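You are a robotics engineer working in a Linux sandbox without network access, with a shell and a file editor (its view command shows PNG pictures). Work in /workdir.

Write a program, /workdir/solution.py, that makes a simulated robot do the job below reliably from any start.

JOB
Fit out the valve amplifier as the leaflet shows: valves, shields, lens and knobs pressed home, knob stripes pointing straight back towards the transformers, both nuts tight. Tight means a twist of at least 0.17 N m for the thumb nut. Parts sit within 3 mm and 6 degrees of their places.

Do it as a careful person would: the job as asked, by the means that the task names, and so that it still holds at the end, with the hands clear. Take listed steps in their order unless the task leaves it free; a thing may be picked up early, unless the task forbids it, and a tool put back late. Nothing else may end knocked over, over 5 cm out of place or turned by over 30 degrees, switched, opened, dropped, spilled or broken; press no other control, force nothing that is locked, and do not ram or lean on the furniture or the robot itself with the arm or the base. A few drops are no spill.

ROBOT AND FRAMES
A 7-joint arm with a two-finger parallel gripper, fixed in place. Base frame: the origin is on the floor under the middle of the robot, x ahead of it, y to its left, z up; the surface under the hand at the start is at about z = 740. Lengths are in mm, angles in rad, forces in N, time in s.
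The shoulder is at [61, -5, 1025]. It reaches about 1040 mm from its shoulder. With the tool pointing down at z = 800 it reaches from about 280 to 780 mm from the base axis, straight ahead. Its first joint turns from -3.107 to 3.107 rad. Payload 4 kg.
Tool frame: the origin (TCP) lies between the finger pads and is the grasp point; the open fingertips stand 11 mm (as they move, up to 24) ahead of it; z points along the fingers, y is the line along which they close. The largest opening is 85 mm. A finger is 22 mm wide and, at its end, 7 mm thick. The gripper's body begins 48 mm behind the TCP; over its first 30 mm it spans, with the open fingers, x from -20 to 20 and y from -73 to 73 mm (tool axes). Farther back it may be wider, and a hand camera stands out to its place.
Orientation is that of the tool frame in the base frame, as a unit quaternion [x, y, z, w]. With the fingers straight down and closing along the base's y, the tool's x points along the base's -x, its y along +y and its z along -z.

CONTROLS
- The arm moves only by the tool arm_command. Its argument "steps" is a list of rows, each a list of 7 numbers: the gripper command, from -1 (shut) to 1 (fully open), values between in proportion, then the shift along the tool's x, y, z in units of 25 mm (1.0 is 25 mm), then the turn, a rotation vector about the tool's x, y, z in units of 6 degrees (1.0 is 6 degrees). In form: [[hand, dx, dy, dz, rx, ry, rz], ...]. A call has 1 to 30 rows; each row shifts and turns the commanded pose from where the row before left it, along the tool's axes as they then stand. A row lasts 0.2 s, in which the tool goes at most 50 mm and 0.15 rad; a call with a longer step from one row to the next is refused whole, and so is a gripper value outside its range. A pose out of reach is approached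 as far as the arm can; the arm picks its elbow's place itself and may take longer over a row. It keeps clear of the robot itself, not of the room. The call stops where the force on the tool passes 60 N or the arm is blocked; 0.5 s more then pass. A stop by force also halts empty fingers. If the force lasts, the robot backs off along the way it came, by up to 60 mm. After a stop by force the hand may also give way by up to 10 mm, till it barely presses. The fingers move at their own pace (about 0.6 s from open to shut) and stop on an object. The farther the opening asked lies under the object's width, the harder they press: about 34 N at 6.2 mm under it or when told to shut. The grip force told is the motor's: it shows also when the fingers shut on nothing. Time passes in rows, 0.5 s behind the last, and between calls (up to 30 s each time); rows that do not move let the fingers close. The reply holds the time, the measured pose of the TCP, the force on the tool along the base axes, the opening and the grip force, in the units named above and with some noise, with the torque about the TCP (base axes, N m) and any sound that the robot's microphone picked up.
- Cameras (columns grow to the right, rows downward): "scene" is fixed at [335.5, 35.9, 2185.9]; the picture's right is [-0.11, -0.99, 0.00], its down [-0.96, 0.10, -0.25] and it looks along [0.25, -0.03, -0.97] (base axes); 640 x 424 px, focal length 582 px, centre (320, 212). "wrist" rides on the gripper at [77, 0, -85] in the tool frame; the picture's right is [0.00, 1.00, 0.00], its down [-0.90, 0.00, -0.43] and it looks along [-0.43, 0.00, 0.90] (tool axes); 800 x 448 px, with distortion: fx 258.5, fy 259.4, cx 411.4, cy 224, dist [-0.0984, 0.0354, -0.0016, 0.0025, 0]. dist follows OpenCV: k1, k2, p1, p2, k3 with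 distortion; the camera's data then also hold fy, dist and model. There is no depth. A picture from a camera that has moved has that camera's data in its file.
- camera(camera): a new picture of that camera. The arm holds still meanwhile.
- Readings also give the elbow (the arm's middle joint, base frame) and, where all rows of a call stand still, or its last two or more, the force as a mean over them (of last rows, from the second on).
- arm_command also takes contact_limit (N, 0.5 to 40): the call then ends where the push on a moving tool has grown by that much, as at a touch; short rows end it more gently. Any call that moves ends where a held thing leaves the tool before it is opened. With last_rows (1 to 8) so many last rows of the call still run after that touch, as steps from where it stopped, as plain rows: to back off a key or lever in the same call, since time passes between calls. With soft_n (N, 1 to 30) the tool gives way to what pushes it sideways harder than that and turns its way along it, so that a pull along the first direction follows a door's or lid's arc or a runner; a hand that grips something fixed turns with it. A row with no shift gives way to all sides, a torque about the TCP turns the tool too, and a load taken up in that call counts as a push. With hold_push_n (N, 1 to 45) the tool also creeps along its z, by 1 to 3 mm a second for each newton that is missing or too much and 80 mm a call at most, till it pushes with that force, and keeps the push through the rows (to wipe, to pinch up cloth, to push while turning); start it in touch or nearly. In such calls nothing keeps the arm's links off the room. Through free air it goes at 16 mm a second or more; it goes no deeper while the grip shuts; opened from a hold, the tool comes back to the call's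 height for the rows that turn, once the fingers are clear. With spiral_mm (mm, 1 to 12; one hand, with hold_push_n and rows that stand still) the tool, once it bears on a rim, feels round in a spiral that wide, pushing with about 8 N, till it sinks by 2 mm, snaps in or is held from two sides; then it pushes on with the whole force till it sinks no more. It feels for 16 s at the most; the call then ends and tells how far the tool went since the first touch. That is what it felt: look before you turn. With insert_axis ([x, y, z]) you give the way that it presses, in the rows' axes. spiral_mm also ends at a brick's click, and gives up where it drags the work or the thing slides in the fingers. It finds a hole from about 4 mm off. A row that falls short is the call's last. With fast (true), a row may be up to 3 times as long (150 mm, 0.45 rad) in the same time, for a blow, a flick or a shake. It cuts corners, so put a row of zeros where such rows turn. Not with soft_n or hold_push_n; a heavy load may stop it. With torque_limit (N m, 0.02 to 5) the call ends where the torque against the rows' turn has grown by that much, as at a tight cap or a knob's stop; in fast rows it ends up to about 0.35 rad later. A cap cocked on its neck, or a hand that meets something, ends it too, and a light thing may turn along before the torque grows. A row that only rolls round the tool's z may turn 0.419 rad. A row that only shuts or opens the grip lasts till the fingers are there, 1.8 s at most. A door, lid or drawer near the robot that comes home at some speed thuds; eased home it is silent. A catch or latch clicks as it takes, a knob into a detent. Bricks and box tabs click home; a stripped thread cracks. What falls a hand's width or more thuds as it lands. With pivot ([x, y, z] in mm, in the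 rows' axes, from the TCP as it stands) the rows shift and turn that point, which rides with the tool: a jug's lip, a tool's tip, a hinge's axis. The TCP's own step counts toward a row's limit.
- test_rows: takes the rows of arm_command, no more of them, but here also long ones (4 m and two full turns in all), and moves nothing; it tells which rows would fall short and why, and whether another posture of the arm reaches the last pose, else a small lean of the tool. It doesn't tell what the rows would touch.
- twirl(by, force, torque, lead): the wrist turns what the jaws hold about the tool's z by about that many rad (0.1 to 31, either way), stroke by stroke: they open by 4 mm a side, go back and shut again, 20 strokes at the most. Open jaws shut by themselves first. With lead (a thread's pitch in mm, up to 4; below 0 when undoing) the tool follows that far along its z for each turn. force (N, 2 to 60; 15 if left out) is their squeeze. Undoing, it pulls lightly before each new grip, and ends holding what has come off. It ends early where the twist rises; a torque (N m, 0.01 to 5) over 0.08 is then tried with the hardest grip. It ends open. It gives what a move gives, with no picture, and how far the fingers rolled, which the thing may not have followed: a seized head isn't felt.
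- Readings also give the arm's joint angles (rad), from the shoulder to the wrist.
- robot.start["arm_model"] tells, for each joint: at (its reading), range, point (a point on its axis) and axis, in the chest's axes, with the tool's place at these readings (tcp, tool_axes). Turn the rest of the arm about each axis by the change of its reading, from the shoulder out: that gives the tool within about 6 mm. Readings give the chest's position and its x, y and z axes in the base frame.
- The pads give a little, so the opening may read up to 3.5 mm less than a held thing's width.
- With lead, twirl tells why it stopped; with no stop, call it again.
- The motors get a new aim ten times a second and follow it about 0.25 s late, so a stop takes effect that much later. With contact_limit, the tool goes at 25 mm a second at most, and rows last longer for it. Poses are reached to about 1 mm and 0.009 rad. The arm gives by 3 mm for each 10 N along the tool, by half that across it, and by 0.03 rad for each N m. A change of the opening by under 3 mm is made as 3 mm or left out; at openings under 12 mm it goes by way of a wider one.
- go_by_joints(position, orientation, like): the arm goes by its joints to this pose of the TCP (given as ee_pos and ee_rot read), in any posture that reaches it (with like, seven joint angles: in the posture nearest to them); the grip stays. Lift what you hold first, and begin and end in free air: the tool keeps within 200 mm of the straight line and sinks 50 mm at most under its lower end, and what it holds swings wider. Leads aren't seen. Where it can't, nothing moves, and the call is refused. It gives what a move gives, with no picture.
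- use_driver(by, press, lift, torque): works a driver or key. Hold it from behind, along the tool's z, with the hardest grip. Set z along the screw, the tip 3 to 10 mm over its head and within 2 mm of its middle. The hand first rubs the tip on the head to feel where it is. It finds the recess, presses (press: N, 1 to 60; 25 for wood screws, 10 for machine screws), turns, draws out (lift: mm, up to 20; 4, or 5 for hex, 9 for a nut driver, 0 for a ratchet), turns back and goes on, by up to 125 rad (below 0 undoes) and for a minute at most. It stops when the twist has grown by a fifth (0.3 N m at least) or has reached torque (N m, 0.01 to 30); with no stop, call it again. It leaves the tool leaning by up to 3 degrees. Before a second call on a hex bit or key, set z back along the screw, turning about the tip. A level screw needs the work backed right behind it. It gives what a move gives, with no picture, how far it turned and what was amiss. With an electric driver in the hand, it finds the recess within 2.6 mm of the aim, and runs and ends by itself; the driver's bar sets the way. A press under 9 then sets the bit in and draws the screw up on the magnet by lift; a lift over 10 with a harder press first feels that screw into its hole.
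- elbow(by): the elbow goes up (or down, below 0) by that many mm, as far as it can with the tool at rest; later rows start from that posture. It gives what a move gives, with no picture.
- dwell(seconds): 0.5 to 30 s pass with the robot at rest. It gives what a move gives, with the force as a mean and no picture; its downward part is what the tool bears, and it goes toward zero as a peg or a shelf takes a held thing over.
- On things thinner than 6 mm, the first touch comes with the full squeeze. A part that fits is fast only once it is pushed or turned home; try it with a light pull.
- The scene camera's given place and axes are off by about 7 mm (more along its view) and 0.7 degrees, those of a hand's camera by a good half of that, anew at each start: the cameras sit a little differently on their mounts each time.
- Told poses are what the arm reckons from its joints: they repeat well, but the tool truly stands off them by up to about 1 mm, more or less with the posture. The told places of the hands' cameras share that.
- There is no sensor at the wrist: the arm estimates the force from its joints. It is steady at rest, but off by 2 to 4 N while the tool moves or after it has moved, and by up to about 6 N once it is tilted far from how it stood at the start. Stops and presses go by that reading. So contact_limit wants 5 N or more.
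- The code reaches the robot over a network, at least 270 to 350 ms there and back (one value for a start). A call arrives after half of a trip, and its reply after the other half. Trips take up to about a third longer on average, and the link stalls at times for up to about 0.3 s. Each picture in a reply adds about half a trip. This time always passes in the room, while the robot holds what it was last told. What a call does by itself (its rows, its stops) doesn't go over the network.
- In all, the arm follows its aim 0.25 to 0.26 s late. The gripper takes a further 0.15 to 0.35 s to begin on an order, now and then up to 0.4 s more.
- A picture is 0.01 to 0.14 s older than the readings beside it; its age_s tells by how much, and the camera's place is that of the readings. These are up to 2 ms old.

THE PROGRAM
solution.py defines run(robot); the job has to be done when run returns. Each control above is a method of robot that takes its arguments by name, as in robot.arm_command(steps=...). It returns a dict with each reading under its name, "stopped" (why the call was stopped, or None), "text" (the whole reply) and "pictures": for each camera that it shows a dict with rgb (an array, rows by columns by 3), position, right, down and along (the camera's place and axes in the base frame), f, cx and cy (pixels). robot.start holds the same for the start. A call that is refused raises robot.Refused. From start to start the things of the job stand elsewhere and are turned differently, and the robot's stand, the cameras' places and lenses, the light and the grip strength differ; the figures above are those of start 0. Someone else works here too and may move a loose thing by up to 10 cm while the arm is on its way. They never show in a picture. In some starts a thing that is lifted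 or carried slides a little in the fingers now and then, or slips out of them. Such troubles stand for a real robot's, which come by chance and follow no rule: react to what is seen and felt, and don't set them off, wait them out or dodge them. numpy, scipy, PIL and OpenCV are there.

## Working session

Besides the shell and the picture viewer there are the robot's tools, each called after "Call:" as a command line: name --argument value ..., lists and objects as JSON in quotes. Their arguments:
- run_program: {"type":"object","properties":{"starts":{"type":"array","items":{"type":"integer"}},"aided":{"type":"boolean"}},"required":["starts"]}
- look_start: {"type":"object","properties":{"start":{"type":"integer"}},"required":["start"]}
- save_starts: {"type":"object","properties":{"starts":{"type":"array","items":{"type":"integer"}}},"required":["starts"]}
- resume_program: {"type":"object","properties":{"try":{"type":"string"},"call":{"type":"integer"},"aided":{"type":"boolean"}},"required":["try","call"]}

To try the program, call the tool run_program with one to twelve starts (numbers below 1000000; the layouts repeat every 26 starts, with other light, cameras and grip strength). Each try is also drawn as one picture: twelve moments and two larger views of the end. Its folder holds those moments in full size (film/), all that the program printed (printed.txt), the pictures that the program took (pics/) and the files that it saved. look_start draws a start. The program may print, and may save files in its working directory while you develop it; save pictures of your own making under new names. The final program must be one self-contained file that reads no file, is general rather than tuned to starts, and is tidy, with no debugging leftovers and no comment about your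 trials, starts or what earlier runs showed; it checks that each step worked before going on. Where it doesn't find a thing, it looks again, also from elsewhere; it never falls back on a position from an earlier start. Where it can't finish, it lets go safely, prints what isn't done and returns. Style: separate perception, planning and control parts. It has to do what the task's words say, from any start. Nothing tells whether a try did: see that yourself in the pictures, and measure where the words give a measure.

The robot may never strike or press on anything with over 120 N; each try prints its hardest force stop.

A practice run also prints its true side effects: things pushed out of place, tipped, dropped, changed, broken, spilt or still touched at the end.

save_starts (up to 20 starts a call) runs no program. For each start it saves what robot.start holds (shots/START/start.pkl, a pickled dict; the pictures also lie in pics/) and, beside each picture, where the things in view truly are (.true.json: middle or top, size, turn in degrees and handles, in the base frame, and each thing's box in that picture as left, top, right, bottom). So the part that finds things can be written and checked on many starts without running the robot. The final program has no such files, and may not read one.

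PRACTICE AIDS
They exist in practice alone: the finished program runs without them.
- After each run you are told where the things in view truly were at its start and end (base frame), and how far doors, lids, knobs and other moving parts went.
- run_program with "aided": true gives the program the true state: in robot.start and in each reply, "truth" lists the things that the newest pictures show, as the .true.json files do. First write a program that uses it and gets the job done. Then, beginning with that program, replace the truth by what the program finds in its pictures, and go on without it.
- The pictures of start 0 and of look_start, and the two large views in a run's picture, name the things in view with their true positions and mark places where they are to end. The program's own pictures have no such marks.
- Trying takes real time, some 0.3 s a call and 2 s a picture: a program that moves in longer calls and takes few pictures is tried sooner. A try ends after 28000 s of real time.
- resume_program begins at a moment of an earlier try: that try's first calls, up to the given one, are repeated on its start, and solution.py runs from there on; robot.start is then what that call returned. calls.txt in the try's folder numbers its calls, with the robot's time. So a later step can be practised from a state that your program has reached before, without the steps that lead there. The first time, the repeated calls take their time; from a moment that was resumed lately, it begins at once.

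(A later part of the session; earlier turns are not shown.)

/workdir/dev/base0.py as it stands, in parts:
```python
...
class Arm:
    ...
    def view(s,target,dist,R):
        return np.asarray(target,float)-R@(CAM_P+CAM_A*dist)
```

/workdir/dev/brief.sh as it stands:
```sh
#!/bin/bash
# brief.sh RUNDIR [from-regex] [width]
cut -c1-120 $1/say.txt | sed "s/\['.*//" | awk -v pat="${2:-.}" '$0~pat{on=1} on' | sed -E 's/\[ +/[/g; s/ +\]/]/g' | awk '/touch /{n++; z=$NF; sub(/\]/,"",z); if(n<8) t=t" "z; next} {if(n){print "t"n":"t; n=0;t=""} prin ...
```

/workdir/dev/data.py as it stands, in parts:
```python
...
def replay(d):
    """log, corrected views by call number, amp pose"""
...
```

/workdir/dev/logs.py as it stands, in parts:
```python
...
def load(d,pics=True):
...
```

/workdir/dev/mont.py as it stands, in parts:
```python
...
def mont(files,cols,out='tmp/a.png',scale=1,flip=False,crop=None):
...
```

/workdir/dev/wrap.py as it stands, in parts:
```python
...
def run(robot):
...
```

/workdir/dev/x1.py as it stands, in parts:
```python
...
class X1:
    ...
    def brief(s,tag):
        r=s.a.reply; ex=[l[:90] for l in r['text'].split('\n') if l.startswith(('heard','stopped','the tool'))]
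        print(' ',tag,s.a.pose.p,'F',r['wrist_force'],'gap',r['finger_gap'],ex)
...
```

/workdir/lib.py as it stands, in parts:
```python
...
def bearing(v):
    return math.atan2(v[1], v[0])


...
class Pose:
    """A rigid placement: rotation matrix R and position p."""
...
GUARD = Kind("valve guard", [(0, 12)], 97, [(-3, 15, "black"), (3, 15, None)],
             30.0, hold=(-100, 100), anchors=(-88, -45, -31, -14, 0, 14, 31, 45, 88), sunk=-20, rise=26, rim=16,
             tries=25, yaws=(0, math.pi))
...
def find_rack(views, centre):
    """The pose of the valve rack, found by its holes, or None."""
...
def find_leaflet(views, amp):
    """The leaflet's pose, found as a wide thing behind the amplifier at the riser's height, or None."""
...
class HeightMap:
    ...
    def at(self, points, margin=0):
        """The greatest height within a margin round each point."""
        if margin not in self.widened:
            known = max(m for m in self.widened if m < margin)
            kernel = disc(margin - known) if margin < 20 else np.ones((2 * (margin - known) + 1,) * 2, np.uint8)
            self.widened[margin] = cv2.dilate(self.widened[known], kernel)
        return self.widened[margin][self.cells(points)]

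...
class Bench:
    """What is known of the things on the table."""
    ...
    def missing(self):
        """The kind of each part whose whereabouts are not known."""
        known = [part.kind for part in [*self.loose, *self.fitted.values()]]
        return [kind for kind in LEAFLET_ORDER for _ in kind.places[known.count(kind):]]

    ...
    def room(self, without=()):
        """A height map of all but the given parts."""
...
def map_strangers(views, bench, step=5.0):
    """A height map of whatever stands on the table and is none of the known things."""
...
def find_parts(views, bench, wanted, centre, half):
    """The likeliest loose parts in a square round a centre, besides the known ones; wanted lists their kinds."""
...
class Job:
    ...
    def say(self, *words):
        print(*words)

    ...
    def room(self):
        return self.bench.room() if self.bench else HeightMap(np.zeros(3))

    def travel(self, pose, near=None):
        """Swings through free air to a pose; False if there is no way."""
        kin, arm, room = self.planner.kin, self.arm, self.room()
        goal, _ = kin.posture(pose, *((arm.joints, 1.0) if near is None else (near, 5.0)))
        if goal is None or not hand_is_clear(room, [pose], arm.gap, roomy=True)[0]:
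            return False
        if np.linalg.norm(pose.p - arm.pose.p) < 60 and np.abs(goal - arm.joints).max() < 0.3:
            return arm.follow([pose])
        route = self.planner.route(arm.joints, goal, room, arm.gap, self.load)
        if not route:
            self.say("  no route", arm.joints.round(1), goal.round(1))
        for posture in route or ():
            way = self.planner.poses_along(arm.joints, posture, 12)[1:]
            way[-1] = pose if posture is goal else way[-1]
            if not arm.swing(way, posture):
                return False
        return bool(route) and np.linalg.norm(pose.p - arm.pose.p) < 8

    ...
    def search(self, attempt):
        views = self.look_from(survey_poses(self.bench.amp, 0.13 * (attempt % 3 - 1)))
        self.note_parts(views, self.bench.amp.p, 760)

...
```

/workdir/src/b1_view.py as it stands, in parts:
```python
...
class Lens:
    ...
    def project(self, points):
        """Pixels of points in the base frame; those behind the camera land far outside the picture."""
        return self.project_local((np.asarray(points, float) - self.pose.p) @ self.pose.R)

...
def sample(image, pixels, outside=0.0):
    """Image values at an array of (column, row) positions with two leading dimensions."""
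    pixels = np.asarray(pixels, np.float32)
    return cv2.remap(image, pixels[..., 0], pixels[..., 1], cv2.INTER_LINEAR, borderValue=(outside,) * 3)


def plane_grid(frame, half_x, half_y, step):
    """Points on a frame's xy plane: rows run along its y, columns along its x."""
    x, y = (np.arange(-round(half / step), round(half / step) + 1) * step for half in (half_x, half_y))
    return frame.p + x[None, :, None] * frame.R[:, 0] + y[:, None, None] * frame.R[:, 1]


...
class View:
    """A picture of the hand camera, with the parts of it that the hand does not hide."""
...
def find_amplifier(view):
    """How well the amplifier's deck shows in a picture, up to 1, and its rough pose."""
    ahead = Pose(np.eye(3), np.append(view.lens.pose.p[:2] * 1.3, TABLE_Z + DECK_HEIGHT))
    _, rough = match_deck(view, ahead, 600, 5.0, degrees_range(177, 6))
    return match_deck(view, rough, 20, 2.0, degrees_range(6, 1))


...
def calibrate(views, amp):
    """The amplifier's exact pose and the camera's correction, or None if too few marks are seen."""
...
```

```bash
cd /workdir; cp -r src tmp/src_032; dev/brief.sh runs/032_start3 . 200; cat > tmp/odd.py <<'EOF'
import sys,re,subprocess
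for d in sys.argv[1:]:
    out=subprocess.run(['dev/brief.sh',d,'.','2000'],capture_output=True,text=True).stdout.splitlines()
    print('==',d)
    for l in out:
        l=re.sub(r'twirl \[[^\]]*\] ','w',l); l=re.sub(r';?\d+ stripe ','/',l); l=re.sub(r'\d+ spiral \[\S+ \S+ (\S+)\] (.)\w+',r'S\1\2',l)
        l=re.sub(r't1: ','',l)
        n=l.count('F;')+l.count('F/'); m=re.search(r'seen (\S+) (\S+)',l)
        odd=any(k in l for k in('lost','touched','shove','search','no route','refused')) or n>(2 if 'knob' in l or 'nut' in l or 'guard' in l else 1) or (m and (float(m[1])<.5 or float(m[2])>8)) or ('gap' not in l)
        if odd: print(l[:330])
EOF
python tmp/odd.py runs/032_start{1,4,6,9,11,12,13}
```

```text
39 output valve (0, 12) fit [774. 178.] 4.5;seen 0.82 3.0 3;gap 0.2;51 refused [0.3 0.7 -0.2 1.2 0.7 0.7 -0.9] [0.2 0.4 -0. 1.9 1.6 0.5 1.1];t1: 9.;p-0.9T
70 output valve fetch [832. 394.] 2.6;seen 0.88 1.5 3;gap -0.1;laid [0. 1. -0.6]
88 output valve (-62, 12) fit [404. 440.] 5.3;seen 0.82 1.7 0;gap -0.1;t1: 8.5;p0.1T
117 rectifier valve (62, 12) fit [450. 278.] 6.5;seen 0.81 0.8 0;gap 0.2;t1: 6.1;p-0.7T
144 small valve fetch [532. 167.] 4.6;seen 0.73 2.8 1;gap -20.5
164 small valve fetch [536. 167.] 5.5;seen 0.75 0.5 1;gap -20.5
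183 small valve fetch [527. 167.] 4.5;seen 0.80 1.0 2;191 touched [0.8 -0.2 15.]
201 small valve fetch [527. 167.] 4.8;seen 0.78 0.8 0;208 touched [0.2 0.3 14.8]
218 small valve fetch [527. 166.] 5.0;seen 0.82 1.7 2;226 touched [0.3 0.8 15.]
236 small valve fetch [527. 167.] 5.1;seen 0.80 0.8 2;243 touched [-0.8 -0.6 10.5]
253 small valve fetch [527. 167.] 5.6;seen 0.76 1.0 1;261 touched [-1.2 0.1 9.8]
271 small valve fetch [527. 167.] 5.5;seen 0.80 1.4 3;279 touched [-1. -0.2 10.3]
289 small valve fetch [527. 167.] 5.9;seen 0.76 0.9 2;297 touched [0.2 -0.8 11.1]
307 small valve fetch [527. 167.] 6.3;seen 0.79 2.8 179;315 touched [0. -0. 14.8]
325 small valve fetch [527. 167.] 6.5;seen 0.80 1.4 3;333 touched [0.4 0.7 14.8]
343 small valve fetch [527. 167.] 6.2;seen 0.76 0.4 1;351 touched [-0.2 -0.2 11.1]
361 small valve fetch [527. 167.] 6.6;seen 0.80 0.9 2;369 touched [-0.4 -1.1 10.1]
379 small valve fetch [527. 167.] 6.5;seen 0.76 1.2 1;gap -20.5;peak MB 299;

== runs/032_start1
331 valve shield (-15, -42) fit [617. 390.] 7.4;seen 0.82 1.4 1;gap -1.0;344 refused [0.4 1. -0.1 0.5 -0.3 1.8 2.1] [0.1 0.7 0. 1.4 -1.4 1.3 0.9];0.8;p-0.7T
359 valve shield (-75, -42) fit [804. 348.] 5.0;seen 0.80 0.4 4;gap -0.1;374 refused [0.8 1.1 0.2 0.5 0.7 1.3 -1.4] [0.3 0.6 -0. 1.5 0.7 0.9 1.6];12.6;p12.3F;12.2;p12.2F;12.3;p12.2F;12.2;p12.1F;12.1;p12.3F;12.4;p12.2F;12.2;p12.1F;12.4;p12.3F;12.3;p12.2F;12.2;p11.8F;11.7;p11.7F;11.8;p12.2F;11.9;p11.7F;11.9;p11.8F;11.9;p11.7F;12.2
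579 valve shield (-75, -42) fit [438. 313.] 4.4;seen 0.81 1.3 2;gap -0.4;9.4;p9.4F;9.6;p9.5F;-1.1;p-2.4T

== runs/032_start4
68 output valve (-62, 12) fit [467. -31.] 5.9;seen 0.85 0.8 0;gap 0.3;81 lost 0.0 [473. -44. 887.]
265 valve shield (45, -42) fit [476. 101.] 6.9;seen 0.77 1.9 180;270 plan lost

== runs/032_start6
162 small valve (45, -42) fit [481. 36.] 6.7;seen 0.79 2.3 2;gap -0.1;12.2;p12.1F;S4.3F;16.8;p16.7F;S8.3F;9.5;p9.2F;S-3.6T
261 valve shield (45, -42) fit [384. 54.] 7.9;seen 0.78 1.6 2;gap -0.9;9.8;p9.4F;9.3;p9.4F;9.3;p9.1F;-1.3;p-3.5T

== runs/032_start9
334 valve shield (45, -42) fit [435. 300.] 4.8;seen 0.84 4.6 0;gap -0.5;10.3;p12.F;10.9;p10.8F;0.1;p-1.2T
373 valve shield fetch [882. 249.] 8.3;seen 0.66 1.3 2;383 touched [-1.2 3.2 5.6]
399 valve shield fetch [883. 247.] 8.9;seen 0.73 1.8 3;407 touched [-4.5 5.4 18.4]
423 valve shield fetch [883. 247.] 10.0;seen 0.65 2.2 6;431 touched [-4.2 5.9 24.]
447 valve shield shove [882. 247.] [60. 61. 0.] False;seen 0.35 5.4 3
467 valve shield shove [883. 247.] [60. 60. 0.] False;seen 0.79 1.4 5;474 shoved [-65.6 -58.8 3.5]
487 valve shield shove [882. 246.] [60. 60. 0.] False;seen 0.37 3.7 4
507 valve shield shove [883. 247.] [60. 60. 0.] False;seen 0.37 4.8 1
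527 valve shield shove [883. 247.] [59. 61. 0.] False;seen 0.78 1.8 3;535 shoved [-63.8 -60.5 3.3]
548 valve shield shove [882. 246.] [61. 60. 0.] False;seen 0.35 4.0 2
568 valve shield shove [883. 248.] [59. 61. 0.] False;seen 0.80 1.7 2;576 shoved [0.5 -5.1 -3.5]
589 valve shield (-15, -42) fit [949. 288.] 6.7;seen 0.48 3.8 3;597 touched [-1.4 5.2 27.8]
614 valve shield fetch [949. 287.] 4.7;seen 0.49 4.2 3;gap -0.5;laid [-0.2 0.4 -0.4]
634 valve shield (-15, -42) fit [435. 300.] 4.2;seen 0.83 3.4 1;gap -0.9;11.5;p11.3F;11.5;p11.3F;11.2;p-0.4T

== runs/032_start11
76 output valve (-62, 12) fit [667. 198.] 7.0;seen 0.67 2.2 3;gap 0.7;89 refused [0.1 1. -0.1 0.5 -0.3 1.9 -0.8] [-0.7 0.9 -0.6 1.3 -1.4 1.1 -1.8];91 refused [-0.6 0.8 -0.4 1.3 -1.5 1.2 -1.8] [-1.4 0.8 -1.1 2.1 -2.5 0.4 -2.8];12.3;p2.3T
185 small valve (-15, -42) fit [611. 217.] 7.1;seen 0.77 0.6 1;194 touched [1.7 0.5 6.8]
371 valve shield (-75, -42) fit [763. 175.] 4.3;seen 0.76 2.5 0;gap -0.2;385 refused [0.5 1. 0.1 0.5 0.4 1.6 -1.4] [0.2 0.5 0. 2. 1.5 0.9 0.8];0.5;p-0.9T

== runs/032_start12
189 small valve fetch [632. -119.] 5.3;seen 0.82 1.0 1;197 touched [0.8 -0.5 5.5]
267 small valve (-75, -42) fit [607. -94.] 5.2;seen 0.79 0.4 0;gap -0.6;18.9;p19.F;S-0.8F;16.5;p16.5F;S-1.3F;laid [0. -0.9 7.5]
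498 valve shield (-15, -42) fit [580. 18.] 4.3;seen 0.81 0.3 1;gap -1.4;509 lost 0.0 [579. 40. 981.]

== runs/032_start13
288 valve shield (-15, -42) fit [359. 375.] 4.5;seen 0.80 8.6 5;gap -0.1;1.8;p0.3T
315 valve shield (45, -42) fit [721. 502.] 4.5;seen 0.64 6.2 7;325 touched [0.7 0.2 25.6]
```

```bash
cd /workdir && cat >> dev/data.py <<'EOF'
def rebuild(d):
    """bench as the run's survey gave it"""
    L=load(d); gap=85; P=[]
    first=int(open(d+'/say.txt').readline().split()[0])
    for n,name,a,r in L:
        if isinstance(r,dict):
            gap=r.get('finger_gap',gap)
            if 0<n<=first and r.get('pictures'): P.append((r['pictures']['wrist'],gap))
    V=[View(p,g,np.zeros(6)) for p,g in P]; amp,corr=calibrate(V,find_amplifier(V[0])[1]); pickle.dump((amp.R,amp.p,corr),open(d+'/cal.pkl','wb'))
    b=Bench(amp,find_leaflet(V,amp),find_rack(V,amp.p)); b.loose=find_parts(V,b,b.missing(),amp.p,640)
    b.guard_rest=next(p.pose for p in b.loose if p.kind is GUARD); b.strangers=map_strangers(V,b)
    return b,V,L[0][3]
def overlay(view,room,centre,half=110,z=None,step=.5):
    """a view flattened at height z with the room's outlines"""
    g=plane_grid(Pose(np.eye(3),[*centre[:2],z or centre[2]]),half,half,step)
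    im=np.ascontiguousarray(sample(view.rgb,view.lens.project(g))[...,::-1]); h=room.at(g)
    im[cv2.morphologyEx(h,cv2.MORPH_GRADIENT,np.ones((2,2)))>6]=(0,255,0)
    return np.ascontiguousarray(im.transpose(1,0,2)[::-1,::-1])
EOF
cat > tmp/r1.py <<'EOF'
import sys; sys.path.insert(0,'.')
from dev.data import *
d='runs/032_start3'; b,VS,st=rebuild(d); L,V,amp=replay(d); room=b.room()
print(b.rack and (b.rack.p,math.degrees(bearing(b.rack.R[:,0]))),{(t['name'],tuple(t['centre']),t['yaw']) for n,_,_,r in L if isinstance(r,dict) for t in r.get('truth') or [] if 'rack' in t['name']})
c=[c for c in V.calls if c>183][:2]
mont([overlay(V[c[0]],room,np.array([580,200,758.])),V[c[1]].rgb[...,::-1]],2)
EOF
python tmp/r1.py
```

```text
(array([608.88, 236.55, 758.  ]), -90.0) set()
```

View /workdir/tmp/a.png

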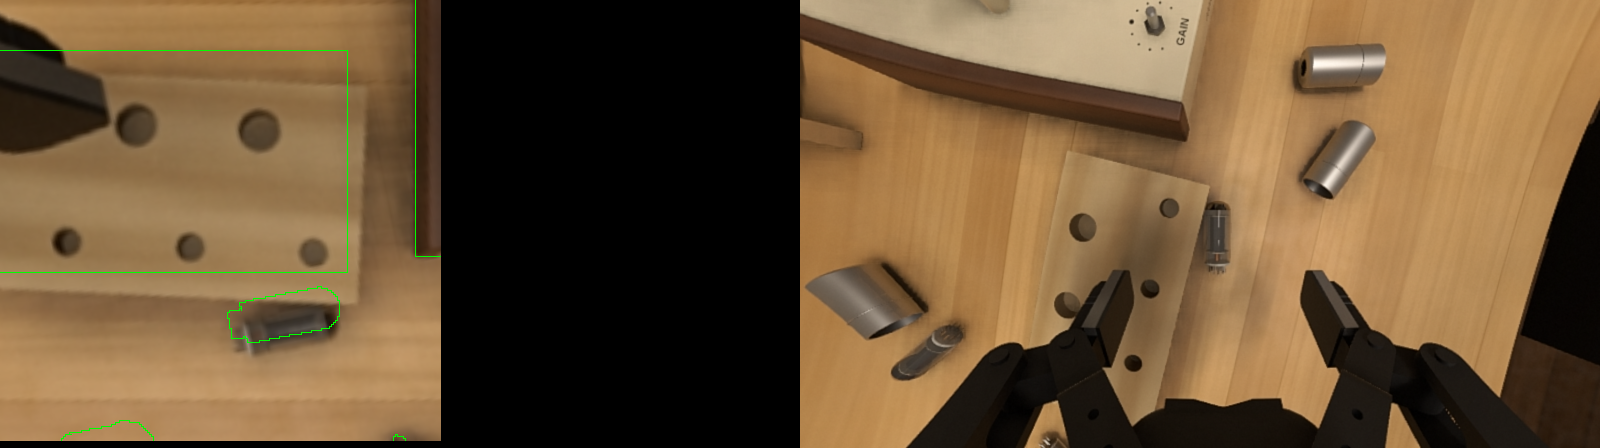

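```bash
cd /workdir && wc -l src/*.py
```

```text
    87 src/a1_base.py
    73 src/a2_things.py
   117 src/a3_parts.py
   258 src/b1_view.py
   228 src/b2_parts.py
   227 src/b3_room.py
    88 src/c1_kin.py
   152 src/c2_plan.py
   281 src/c3_planner.py
    71 src/c4_looks.py
   113 src/d_control.py
   428 src/e_job.py
  2123 total
```

```bash
cd /workdir && cat src/e_job.py
```

```text
# ======================================================================================
# The job
# ======================================================================================

ATTEMPTS = 14               # for each place
TIGHT = 0.25                # N m
THREAD_PITCH = 1.0
LIGHT_PUSH, TRIAL_PUSH, SPIRAL_PUSH, FULL_PUSH = 8.0, 12.0, 28.0, 36.0
MOST_SLIDE = 12.0           # how far a part may give way in the fingers while it is pressed


class Unfinished(Exception):
    """The job cannot go on."""


class Job:
    def __init__(self, robot):
        self.arm = Arm(robot)
        self.planner = Planner(Kinematics(robot.start))
        self.correction = np.zeros(6)
        self.bench = None
        self.load = None            # the held part, in the tool frame
        self.fetched = set()        # parts that were laid on a free spot
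        self.to_do = [kind for kind in LEAFLET_ORDER for _ in kind.places]

    def say(self, *words):
        print(*words)

    # ---- Getting about and looking ----

    def room(self):
        return self.bench.room() if self.bench else HeightMap(np.zeros(3))

    def travel(self, pose, near=None):
        """Swings through free air to a pose; False if there is no way."""
        kin, arm, room = self.planner.kin, self.arm, self.room()
        goal, _ = kin.posture(pose, *((arm.joints, 1.0) if near is None else (near, 5.0)))
        if goal is None or not hand_is_clear(room, [pose], arm.gap, roomy=True)[0]:
            return False
        if np.linalg.norm(pose.p - arm.pose.p) < 60 and np.abs(goal - arm.joints).max() < 0.3:
            return arm.follow([pose])
        route = self.planner.route(arm.joints, goal, room, arm.gap, self.load)
        if not route:
            self.say("  no route", arm.joints.round(1), goal.round(1))
        for posture in route or ():
            way = self.planner.poses_along(arm.joints, posture, 12)[1:]
            way[-1] = pose if posture is goal else way[-1]
            if not arm.swing(way, posture):
                return False
        return bool(route) and np.linalg.norm(pose.p - arm.pose.p) < 8

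    def go_over(self, hold):
        return self.travel(hold.way[-1], hold.posture)

    def shoot(self):
        return View(self.arm.picture(), self.arm.gap, self.correction)

    def look_from(self, poses):
        self.arm.set_opening(FULL_OPENING)
        return [self.shoot() for pose in poses if self.travel(self.planner.pulled_in(pose))]

    def sight_amplifier(self, pose):
        """The amplifier's rough pose, or None, and the view of it; a doubtful match gets a second look."""
        score, rough, views = 0.0, None, self.look_from([pose])
        if views:
            score, rough = find_amplifier(views[0])
        if 0.45 < score < 0.65 and 300 < np.linalg.norm(rough.p[:2]) < 950:
            views = self.look_from([overview_of(rough.p)]) or views
            score, rough = find_amplifier(views[0])
        return rough if score > 0.56 else None, views

    def find_bench(self):
        """Finds the amplifier and what stands round it, and learns how the camera is mounted."""
        for attempt, pose in enumerate(overview_poses()):
            rough, views = self.sight_amplifier(pose)
            if not rough:
                continue
            views += self.look_from([*calibration_poses(rough, 0.3 * attempt), *survey_poses(rough, 0.03 * attempt)])
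            amp, correction = calibrate(views, rough) or (None, None)
            leaflet = amp and find_leaflet(views, amp)
            if leaflet:
                self.correction = correction
                self.bench = Bench(amp, leaflet, find_rack(views, amp.p))
                self.note_parts(views, amp.p, 640)
                self.bench.strangers = map_strangers(views, self.bench)
                return
        raise Unfinished("the amplifier and its leaflet were not found")

    def note_parts(self, views, centre, half):
        """Looks anew for the loose parts round a centre."""
        bench = self.bench
        bench.loose = [part for part in bench.loose if np.abs(part.pose.p - centre)[:2].max() > half - 60]
        bench.loose += find_parts(views, bench, bench.missing(), centre, half)
        bench.guard_rest = bench.guard_rest or next((part.pose for part in bench.loose if part.kind is GUARD), None)

    def look_round(self, point):
        self.note_parts(self.look_from(poses_over(point)), point, 200)

    def search(self, attempt):
        views = self.look_from(survey_poses(self.bench.amp, 0.13 * (attempt % 3 - 1)))
        self.note_parts(views, self.bench.amp.p, 760)

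    # ---- Taking a part ----

    def back_out(self, hold):
        """Goes from where the tool is, at or near a hold, up the hold's way."""
        low = self.arm.pose.shifted(way_out(hold.tool) * max(hold.way[0].p[2] - self.arm.pose.p[2], 0))
        self.arm.follow([low], 10.0)
        self.arm.follow([pose for pose in hold.way[1:] if pose.p[2] > low.p[2] or pose is hold.way[-1]])

    def look_closely(self, part, hold):
        """Goes most of the way to a hold and notes where the part lies; False if it is not about where it was."""
        arm = self.arm
        arm.set_opening(FULL_OPENING)
        if not self.go_over(hold):
            self.planner.mishaps.append(hold.tool)
            return False
        views, way = [self.shoot()], stand_off(hold, 65)
        if not hand_is_clear(self.room(), way, FULL_OPENING, roomy=True).all():
            arm.set_opening(hold.opening)
        if not arm.follow(way[1:]):
            self.planner.mishaps.append(hold.tool)
            self.back_out(hold)
            return False
        seen = examine(part, views + [self.shoot()], self.bench)
        moved = np.linalg.norm(seen.pose.p - part.pose.p)
        self.say(f"  seen {seen.score:.2f} moved {moved:.1f} {math.degrees(angle_between(seen.pose.axis, part.pose.axis)):.0f}")
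        if self.bench.believes(seen) and moved < 12:
            part.pose, part.score = seen.pose, seen.score
            return True
        self.back_out(hold)
        self.look_round(part.pose.p)
        return False

    def enter(self, hold):
        """Goes from over a hold into it; False if something is in the way."""
        arm = self.arm
        arm.set_opening(hold.opening)
        if not arm.follow([pose for pose in hold.way[1:2] if pose.p[2] < arm.pose.p[2]] + hold.way[:1], 12.0):
            return False
        arm.settle(hold.way[0])
        return arm.feel_to(hold.tool)

    def take(self, part, plan, replan):
        """Picks a part up; gives the plan as fitted to a close look, or None."""
        if not self.look_closely(part, plan.grip):
            return None
        arm, rough, plan = self.arm, plan, replan(plan.grip.tool)
        if not plan or plan.cost > rough.cost + 2.5:
            self.say("  plan lost")
            self.planner.mishaps.append(rough.grip.tool)
            self.back_out(rough.grip)
            return None
        if self.enter(plan.grip):
            tool = arm.pose
            arm.set_opening(0)
            self.say(f"  gap {arm.gap - part.kind.width:.1f} off", (tool.p - plan.grip.tool.p).round(1))
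            if arm.holds(part.kind):
                self.bench.loose.remove(part)
                self.load = plan.load
            else:
                arm.set_opening(plan.grip.opening)
        else:
            self.say("  touched", (arm.pose.p - plan.grip.tool.p).round(1))
        if not self.load:
            self.planner.mishaps.append(plan.grip.tool)
        self.back_out(plan.grip)
        if self.still_holding():
            return plan
        self.look_round(part.pose.p)
        return None

    def still_holding(self):
        if self.load and not self.arm.holds(self.load.kind):
            self.say("  lost", self.arm.gap, self.arm.pose.p.round())
            self.load = None
        return self.load is not None

    # ---- Moving a part to where it is easier to take ----

    def lay_down(self, release):
        """Lays the held part on the table; True if it was let go there."""
        arm = self.arm
        if not self.go_over(release) or not self.still_holding():
            return False
        lowered = arm.follow(release.way[1::-1])
        if lowered:
            arm.feel_to(release.tool.shifted(-2 * Z), 5)
            self.say("  laid", (arm.pose.p - release.tool.p).round(1))
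        laid = self.still_holding() and lowered
        if laid:
            part = Part(self.load.kind, release.tool @ self.load.pose)
            part.pose, self.load = come_to_rest(part, self.bench.supports()), None
            arm.set_opening(release.opening)
            self.bench.loose.append(part)
            self.fetched.add(part)
        self.back_out(release)
        return laid

    def put_away_load(self):
        """Lays the held part, if there is one, on a free spot."""
        releases = self.planner.putting_down(self.bench, self.load, self.arm.joints) if self.still_holding() else ()
        for release in releases:
            if self.lay_down(release):
                self.look_round(release.tool.p)
            if not self.still_holding():
                break
        if self.load:
            raise Unfinished("there is no room to lay a part down")

    def fetch(self, part, plan):
        plan = self.take(part, plan, lambda like: self.planner.fetching(self.bench, part, self.arm.joints, like))
        if plan and self.lay_down(plan.release) and plan.grip.opening > part.kind.width + 15:
            self.look_round((plan.release.tool @ plan.load.pose).p)

    def shove(self, part, plan):
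        arm, before = self.arm, part.pose.p
        if not self.look_closely(part, plan.start):
            return
        start, end = (plan.start.shifted(part.pose.p - before), plan.end.shifted(part.pose.p - before))
        if plan.on_top:
            self.enter(replace(start, tool=start.tool.shifted(-5 * Z)))
            arm.drag(end.tool.p - start.tool.p)
        elif self.enter(start):
            arm.feel_to(end.tool, 12)
        self.say("  shoved", (arm.pose.p - end.tool.p).round(1))
        self.back_out(end.shifted((arm.pose.p - end.tool.p) * [1, 1, 0]))
        self.look_round((before + plan.outcome.p) / 2)

    # ---- Fitting a part ----

    def soundings(self, kind, lines):
        """Sets the held part down along one upright line of the tool after another.

        Yields the line, the force read in free air, and how far over its seat the part stands.
        """
        arm, seat = self.arm, lines[0].p[2]
        hover, arm.sounds = arm.pose.p[2], ""
        for line in lines:
            arm.follow([arm.pose.at_height(hover), line.at_height(hover)])
            arm.settle(line.at_height(hover))
            unloaded = arm.force[2]
            arm.feel_to(line.at_height(seat - 8), 6)
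            self.say("  touch", (arm.pose.p - lines[0].p).round(1))
            if not self.still_holding():
                return
            yield line, unloaded, arm.pose.p[2] - seat
            hover = max(seat + kind.rim + 5, arm.pose.p[2] + 4)

    def press_home(self, kind, release):
        """Finds the hole or the collar under the held part and presses it home; True if it snapped."""
        arm, seat, bottomed = self.arm, release.p[2], 0
        spirals = [4, 6, 8] if kind.rubs else []
        for line, unloaded, short in self.soundings(kind, probing_lines(release, kind)):
            arm.press_down(line, unloaded, FULL_PUSH if short < 5 else TRIAL_PUSH, FULL_PUSH, seat - MOST_SLIDE)
            self.say("  press", (arm.pose.p - release.p).round(1), arm.snapped)
            if spirals and not arm.snapped and arm.pose.p[2] > seat + 6:
                arm.spiral_in(spirals.pop(0), SPIRAL_PUSH)
                self.say("  spiral", (arm.pose.p - release.p).round(1), arm.snapped)
            bottomed += arm.pose.p[2] < seat + 5
            if arm.snapped or bottomed == 2 or arm.pose.p[2] < seat - 0.7 * MOST_SLIDE:
                break
        return arm.snapped

    def set_on_studs(self, kind, release):
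        """Lowers the held guard or nut over the studs; True if it went down over them."""
        arm, lines, highest = self.arm, probing_lines(release, kind), None
        for line, unloaded, short in self.soundings(kind, lines[:7] + lines):
            if highest is None or short < highest - 0.5:
                arm.press_down(line, unloaded, LIGHT_PUSH, LIGHT_PUSH, release.p[2] - 4)
                short = arm.pose.p[2] - release.p[2]
                self.say("  press", (self.arm.pose.p - release.p).round(1), False)
            highest = max(short, highest or short)
            if short < (4 if kind is GUARD else max(7.5, highest - 3)):
                return True
        return False

    def stripe_error(self, place):
        """How far the stripe of the knob in the fingers is turned from straight back, or None if it is not seen."""
        seat = self.bench.seat(KNOB, place, KNOB.yaws[0])
        seen = stripe_pose(Pose(seat.R, self.arm.pose(self.load.pose.p)), self.shoot(), 60)
        self.say("  stripe", seen and round(math.degrees(wrap(bearing(seen.R[:, 0]) - bearing(seat.R[:, 0]))), 1))
        return seen and wrap(bearing(seen.R[:, 0]) - bearing(seat.R[:, 0]))

    def slip_on_shaft(self, release):
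        """Finds the shaft under the held knob; gives the force read in free air, or None if it is not found."""
        arm, on_shaft, spirals = self.arm, release.p[2] + 6, [4, 6, 8]
        for line, unloaded, _ in self.soundings(KNOB, probing_lines(release, KNOB)):
            if arm.pose.p[2] > on_shaft:
                arm.press_down(line, unloaded, LIGHT_PUSH, LIGHT_PUSH, on_shaft)
                self.say("  press", (arm.pose.p - release.p).round(1), False)
            if arm.pose.p[2] > on_shaft and spirals:
                arm.spiral_in(spirals.pop(0), LIGHT_PUSH)
                self.say("  spiral", (arm.pose.p - release.p).round(1), arm.snapped)
            if arm.pose.p[2] <= on_shaft:
                return unloaded
        return None

    def fit_knob(self, place, release):
        """Slips the held knob on its shaft, turns its stripe straight back and presses it home; True if it snapped."""
        arm, shaft = self.arm, self.bench.seat(KNOB, place).p
        error = self.stripe_error(place)
        unloaded = None if error is None else self.slip_on_shaft(release.turned(-Z * error, shaft))
        if unloaded is None:
            return False
        for _ in range(4):
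            error = self.stripe_error(place)
            if abs(error or 0) < math.radians(1.7):
                break
            arm.twist(-error, shaft)
        if not arm.snapped:
            arm.press_down(arm.pose, unloaded, FULL_PUSH, FULL_PUSH, release.p[2] - MOST_SLIDE)
        self.say("  press", (arm.pose.p - release.p).round(1), arm.snapped)
        return arm.snapped

    def tighten(self, place):
        """Screws down a nut that sits on its stud."""
        arm, confirmed = self.arm, 0
        hold = self.planner.screwing(self.bench, place, arm.joints)
        if not hold or not self.go_over(hold) or not self.enter(hold):
            raise Unfinished("a nut on its stud could not be taken hold of")
        for _ in range(25):
            confirmed = confirmed + 1 if arm.screw_down(6, TIGHT, THREAD_PITCH) else 0
            self.say("  twirl", (arm.pose.p - hold.tool.p).round(1), confirmed, arm.text.split("fingers rolled")[-1].split())
            if arm.gap < NUT.width + 6:
                arm.set_opening(hold.opening)
            rolled = axes_from(hold.tool.axis, arm.pose.R[:, 0])
            if confirmed == 2:
                break
            arm.settle(Pose(rolled, hold.tool.p))
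        self.back_out(replace(hold, way=[Pose(rolled, pose.p) for pose in hold.way]))
        if confirmed < 2:
            raise Unfinished("a nut did not get tight")

    def seat(self, kind, place, release):
        """Brings the held part from over its place on to it; True if it got there."""
        if not self.arm.follow(release.way[1::-1]):
            return False
        if kind in (GUARD, NUT):
            return self.set_on_studs(kind, release.tool)
        return self.fit_knob(place, release.tool) if kind is KNOB else self.press_home(kind, release.tool)

    def install(self, part, place, plan):
        arm, kind = self.arm, part.kind
        plan = self.take(part, plan, lambda like: self.planner.fitting(self.bench, part, place, arm.joints, like))
        if not plan or not self.go_over(plan.release) or not self.still_holding():
            return
        seated = self.seat(kind, place, plan.release)
        if seated:
            self.bench.fitted[kind, place] = Part(kind, plan.release.tool @ plan.load.pose)
            self.load = None
            arm.set_opening(plan.release.opening)
        elif self.still_holding():
            self.planner.mishaps.append(plan.release.tool)
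        self.back_out(plan.release)
        if seated and kind is NUT:
            self.tighten(place)

    # ---- The whole job ----

    def next_move(self, kind, place):
        """Brings a place one step nearer to being filled; False if no part for it can be had."""
        planner, bench, near = self.planner, self.bench, self.arm.joints
        parts = sorted((part for part in bench.loose if part.kind is kind),
                       key=lambda part: (part not in self.fetched, np.linalg.norm(part.pose.p - planner.kin.shoulder)))
        last_resorts = []
        for part in parts:
            direct = planner.fitting(bench, part, place, near)
            if direct and (direct.cost < 8 or part in self.fetched):
                self.say(f"{kind.name} {place} fit {part.pose.p[:2].round()} {direct.cost:.1f}")
                self.install(part, place, direct)
                return True
            fetch = None if part in self.fetched else planner.fetching(bench, part, near)
            if fetch and fetch.grip.cost < 10:
                self.say(f"{kind.name} fetch {part.pose.p[:2].round()} {fetch.cost:.1f}")
                self.fetch(part, fetch)
                return True
            last_resorts += [(self.install, part, place, direct), (self.fetch, part, fetch)]
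        for part in parts:
            shove = planner.shoving(bench, part, near)
            if shove:
                self.say(f"{kind.name} shove {part.pose.p[:2].round()} {(shove.outcome.p - part.pose.p).round()} {shove.on_top}")
                self.shove(part, shove)
                return True
        for action, *arguments in last_resorts:
            if arguments[-1]:
                action(*arguments)
                return True
        return False

    def fill(self, kind, place):
        for attempt in range(ATTEMPTS):
            missing = len(self.bench.missing())
            moved = self.next_move(kind, place)
            self.put_away_load()
            if (kind, place) in self.bench.fitted:
                return
            if not moved or len(self.bench.missing()) > missing:
                self.say(f"{kind.name} search")
                self.search(attempt)
        raise Unfinished(f"a {kind.name} could not be found or fitted")

    def work(self):
        self.find_bench()
        for kind in LEAFLET_ORDER:
            for place in sorted(kind.places, key=lambda place: -np.linalg.norm(self.bench.seat(kind, place).p[:2])):
                self.fill(kind, place)
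                self.to_do.remove(kind)

    def let_go(self):
        """Rises clear of everything and lays down what is still held."""
        self.arm.feel_to(self.planner.pulled_in(self.arm.pose.at_height(max(self.arm.pose.p[2], TRAVEL_Z))), 15)
        self.put_away_load()


def run(robot):
    job = Job(robot)
    for step in (job.work, job.let_go):
        try:
            step()
        except (Unfinished, robot.Refused) as reason:
            print("Stopped:", reason)
    if job.to_do:
        print("Not fitted:", ", ".join(kind.name for kind in job.to_do))
    else:
        print("All parts are fitted and both nuts are tight.")
```

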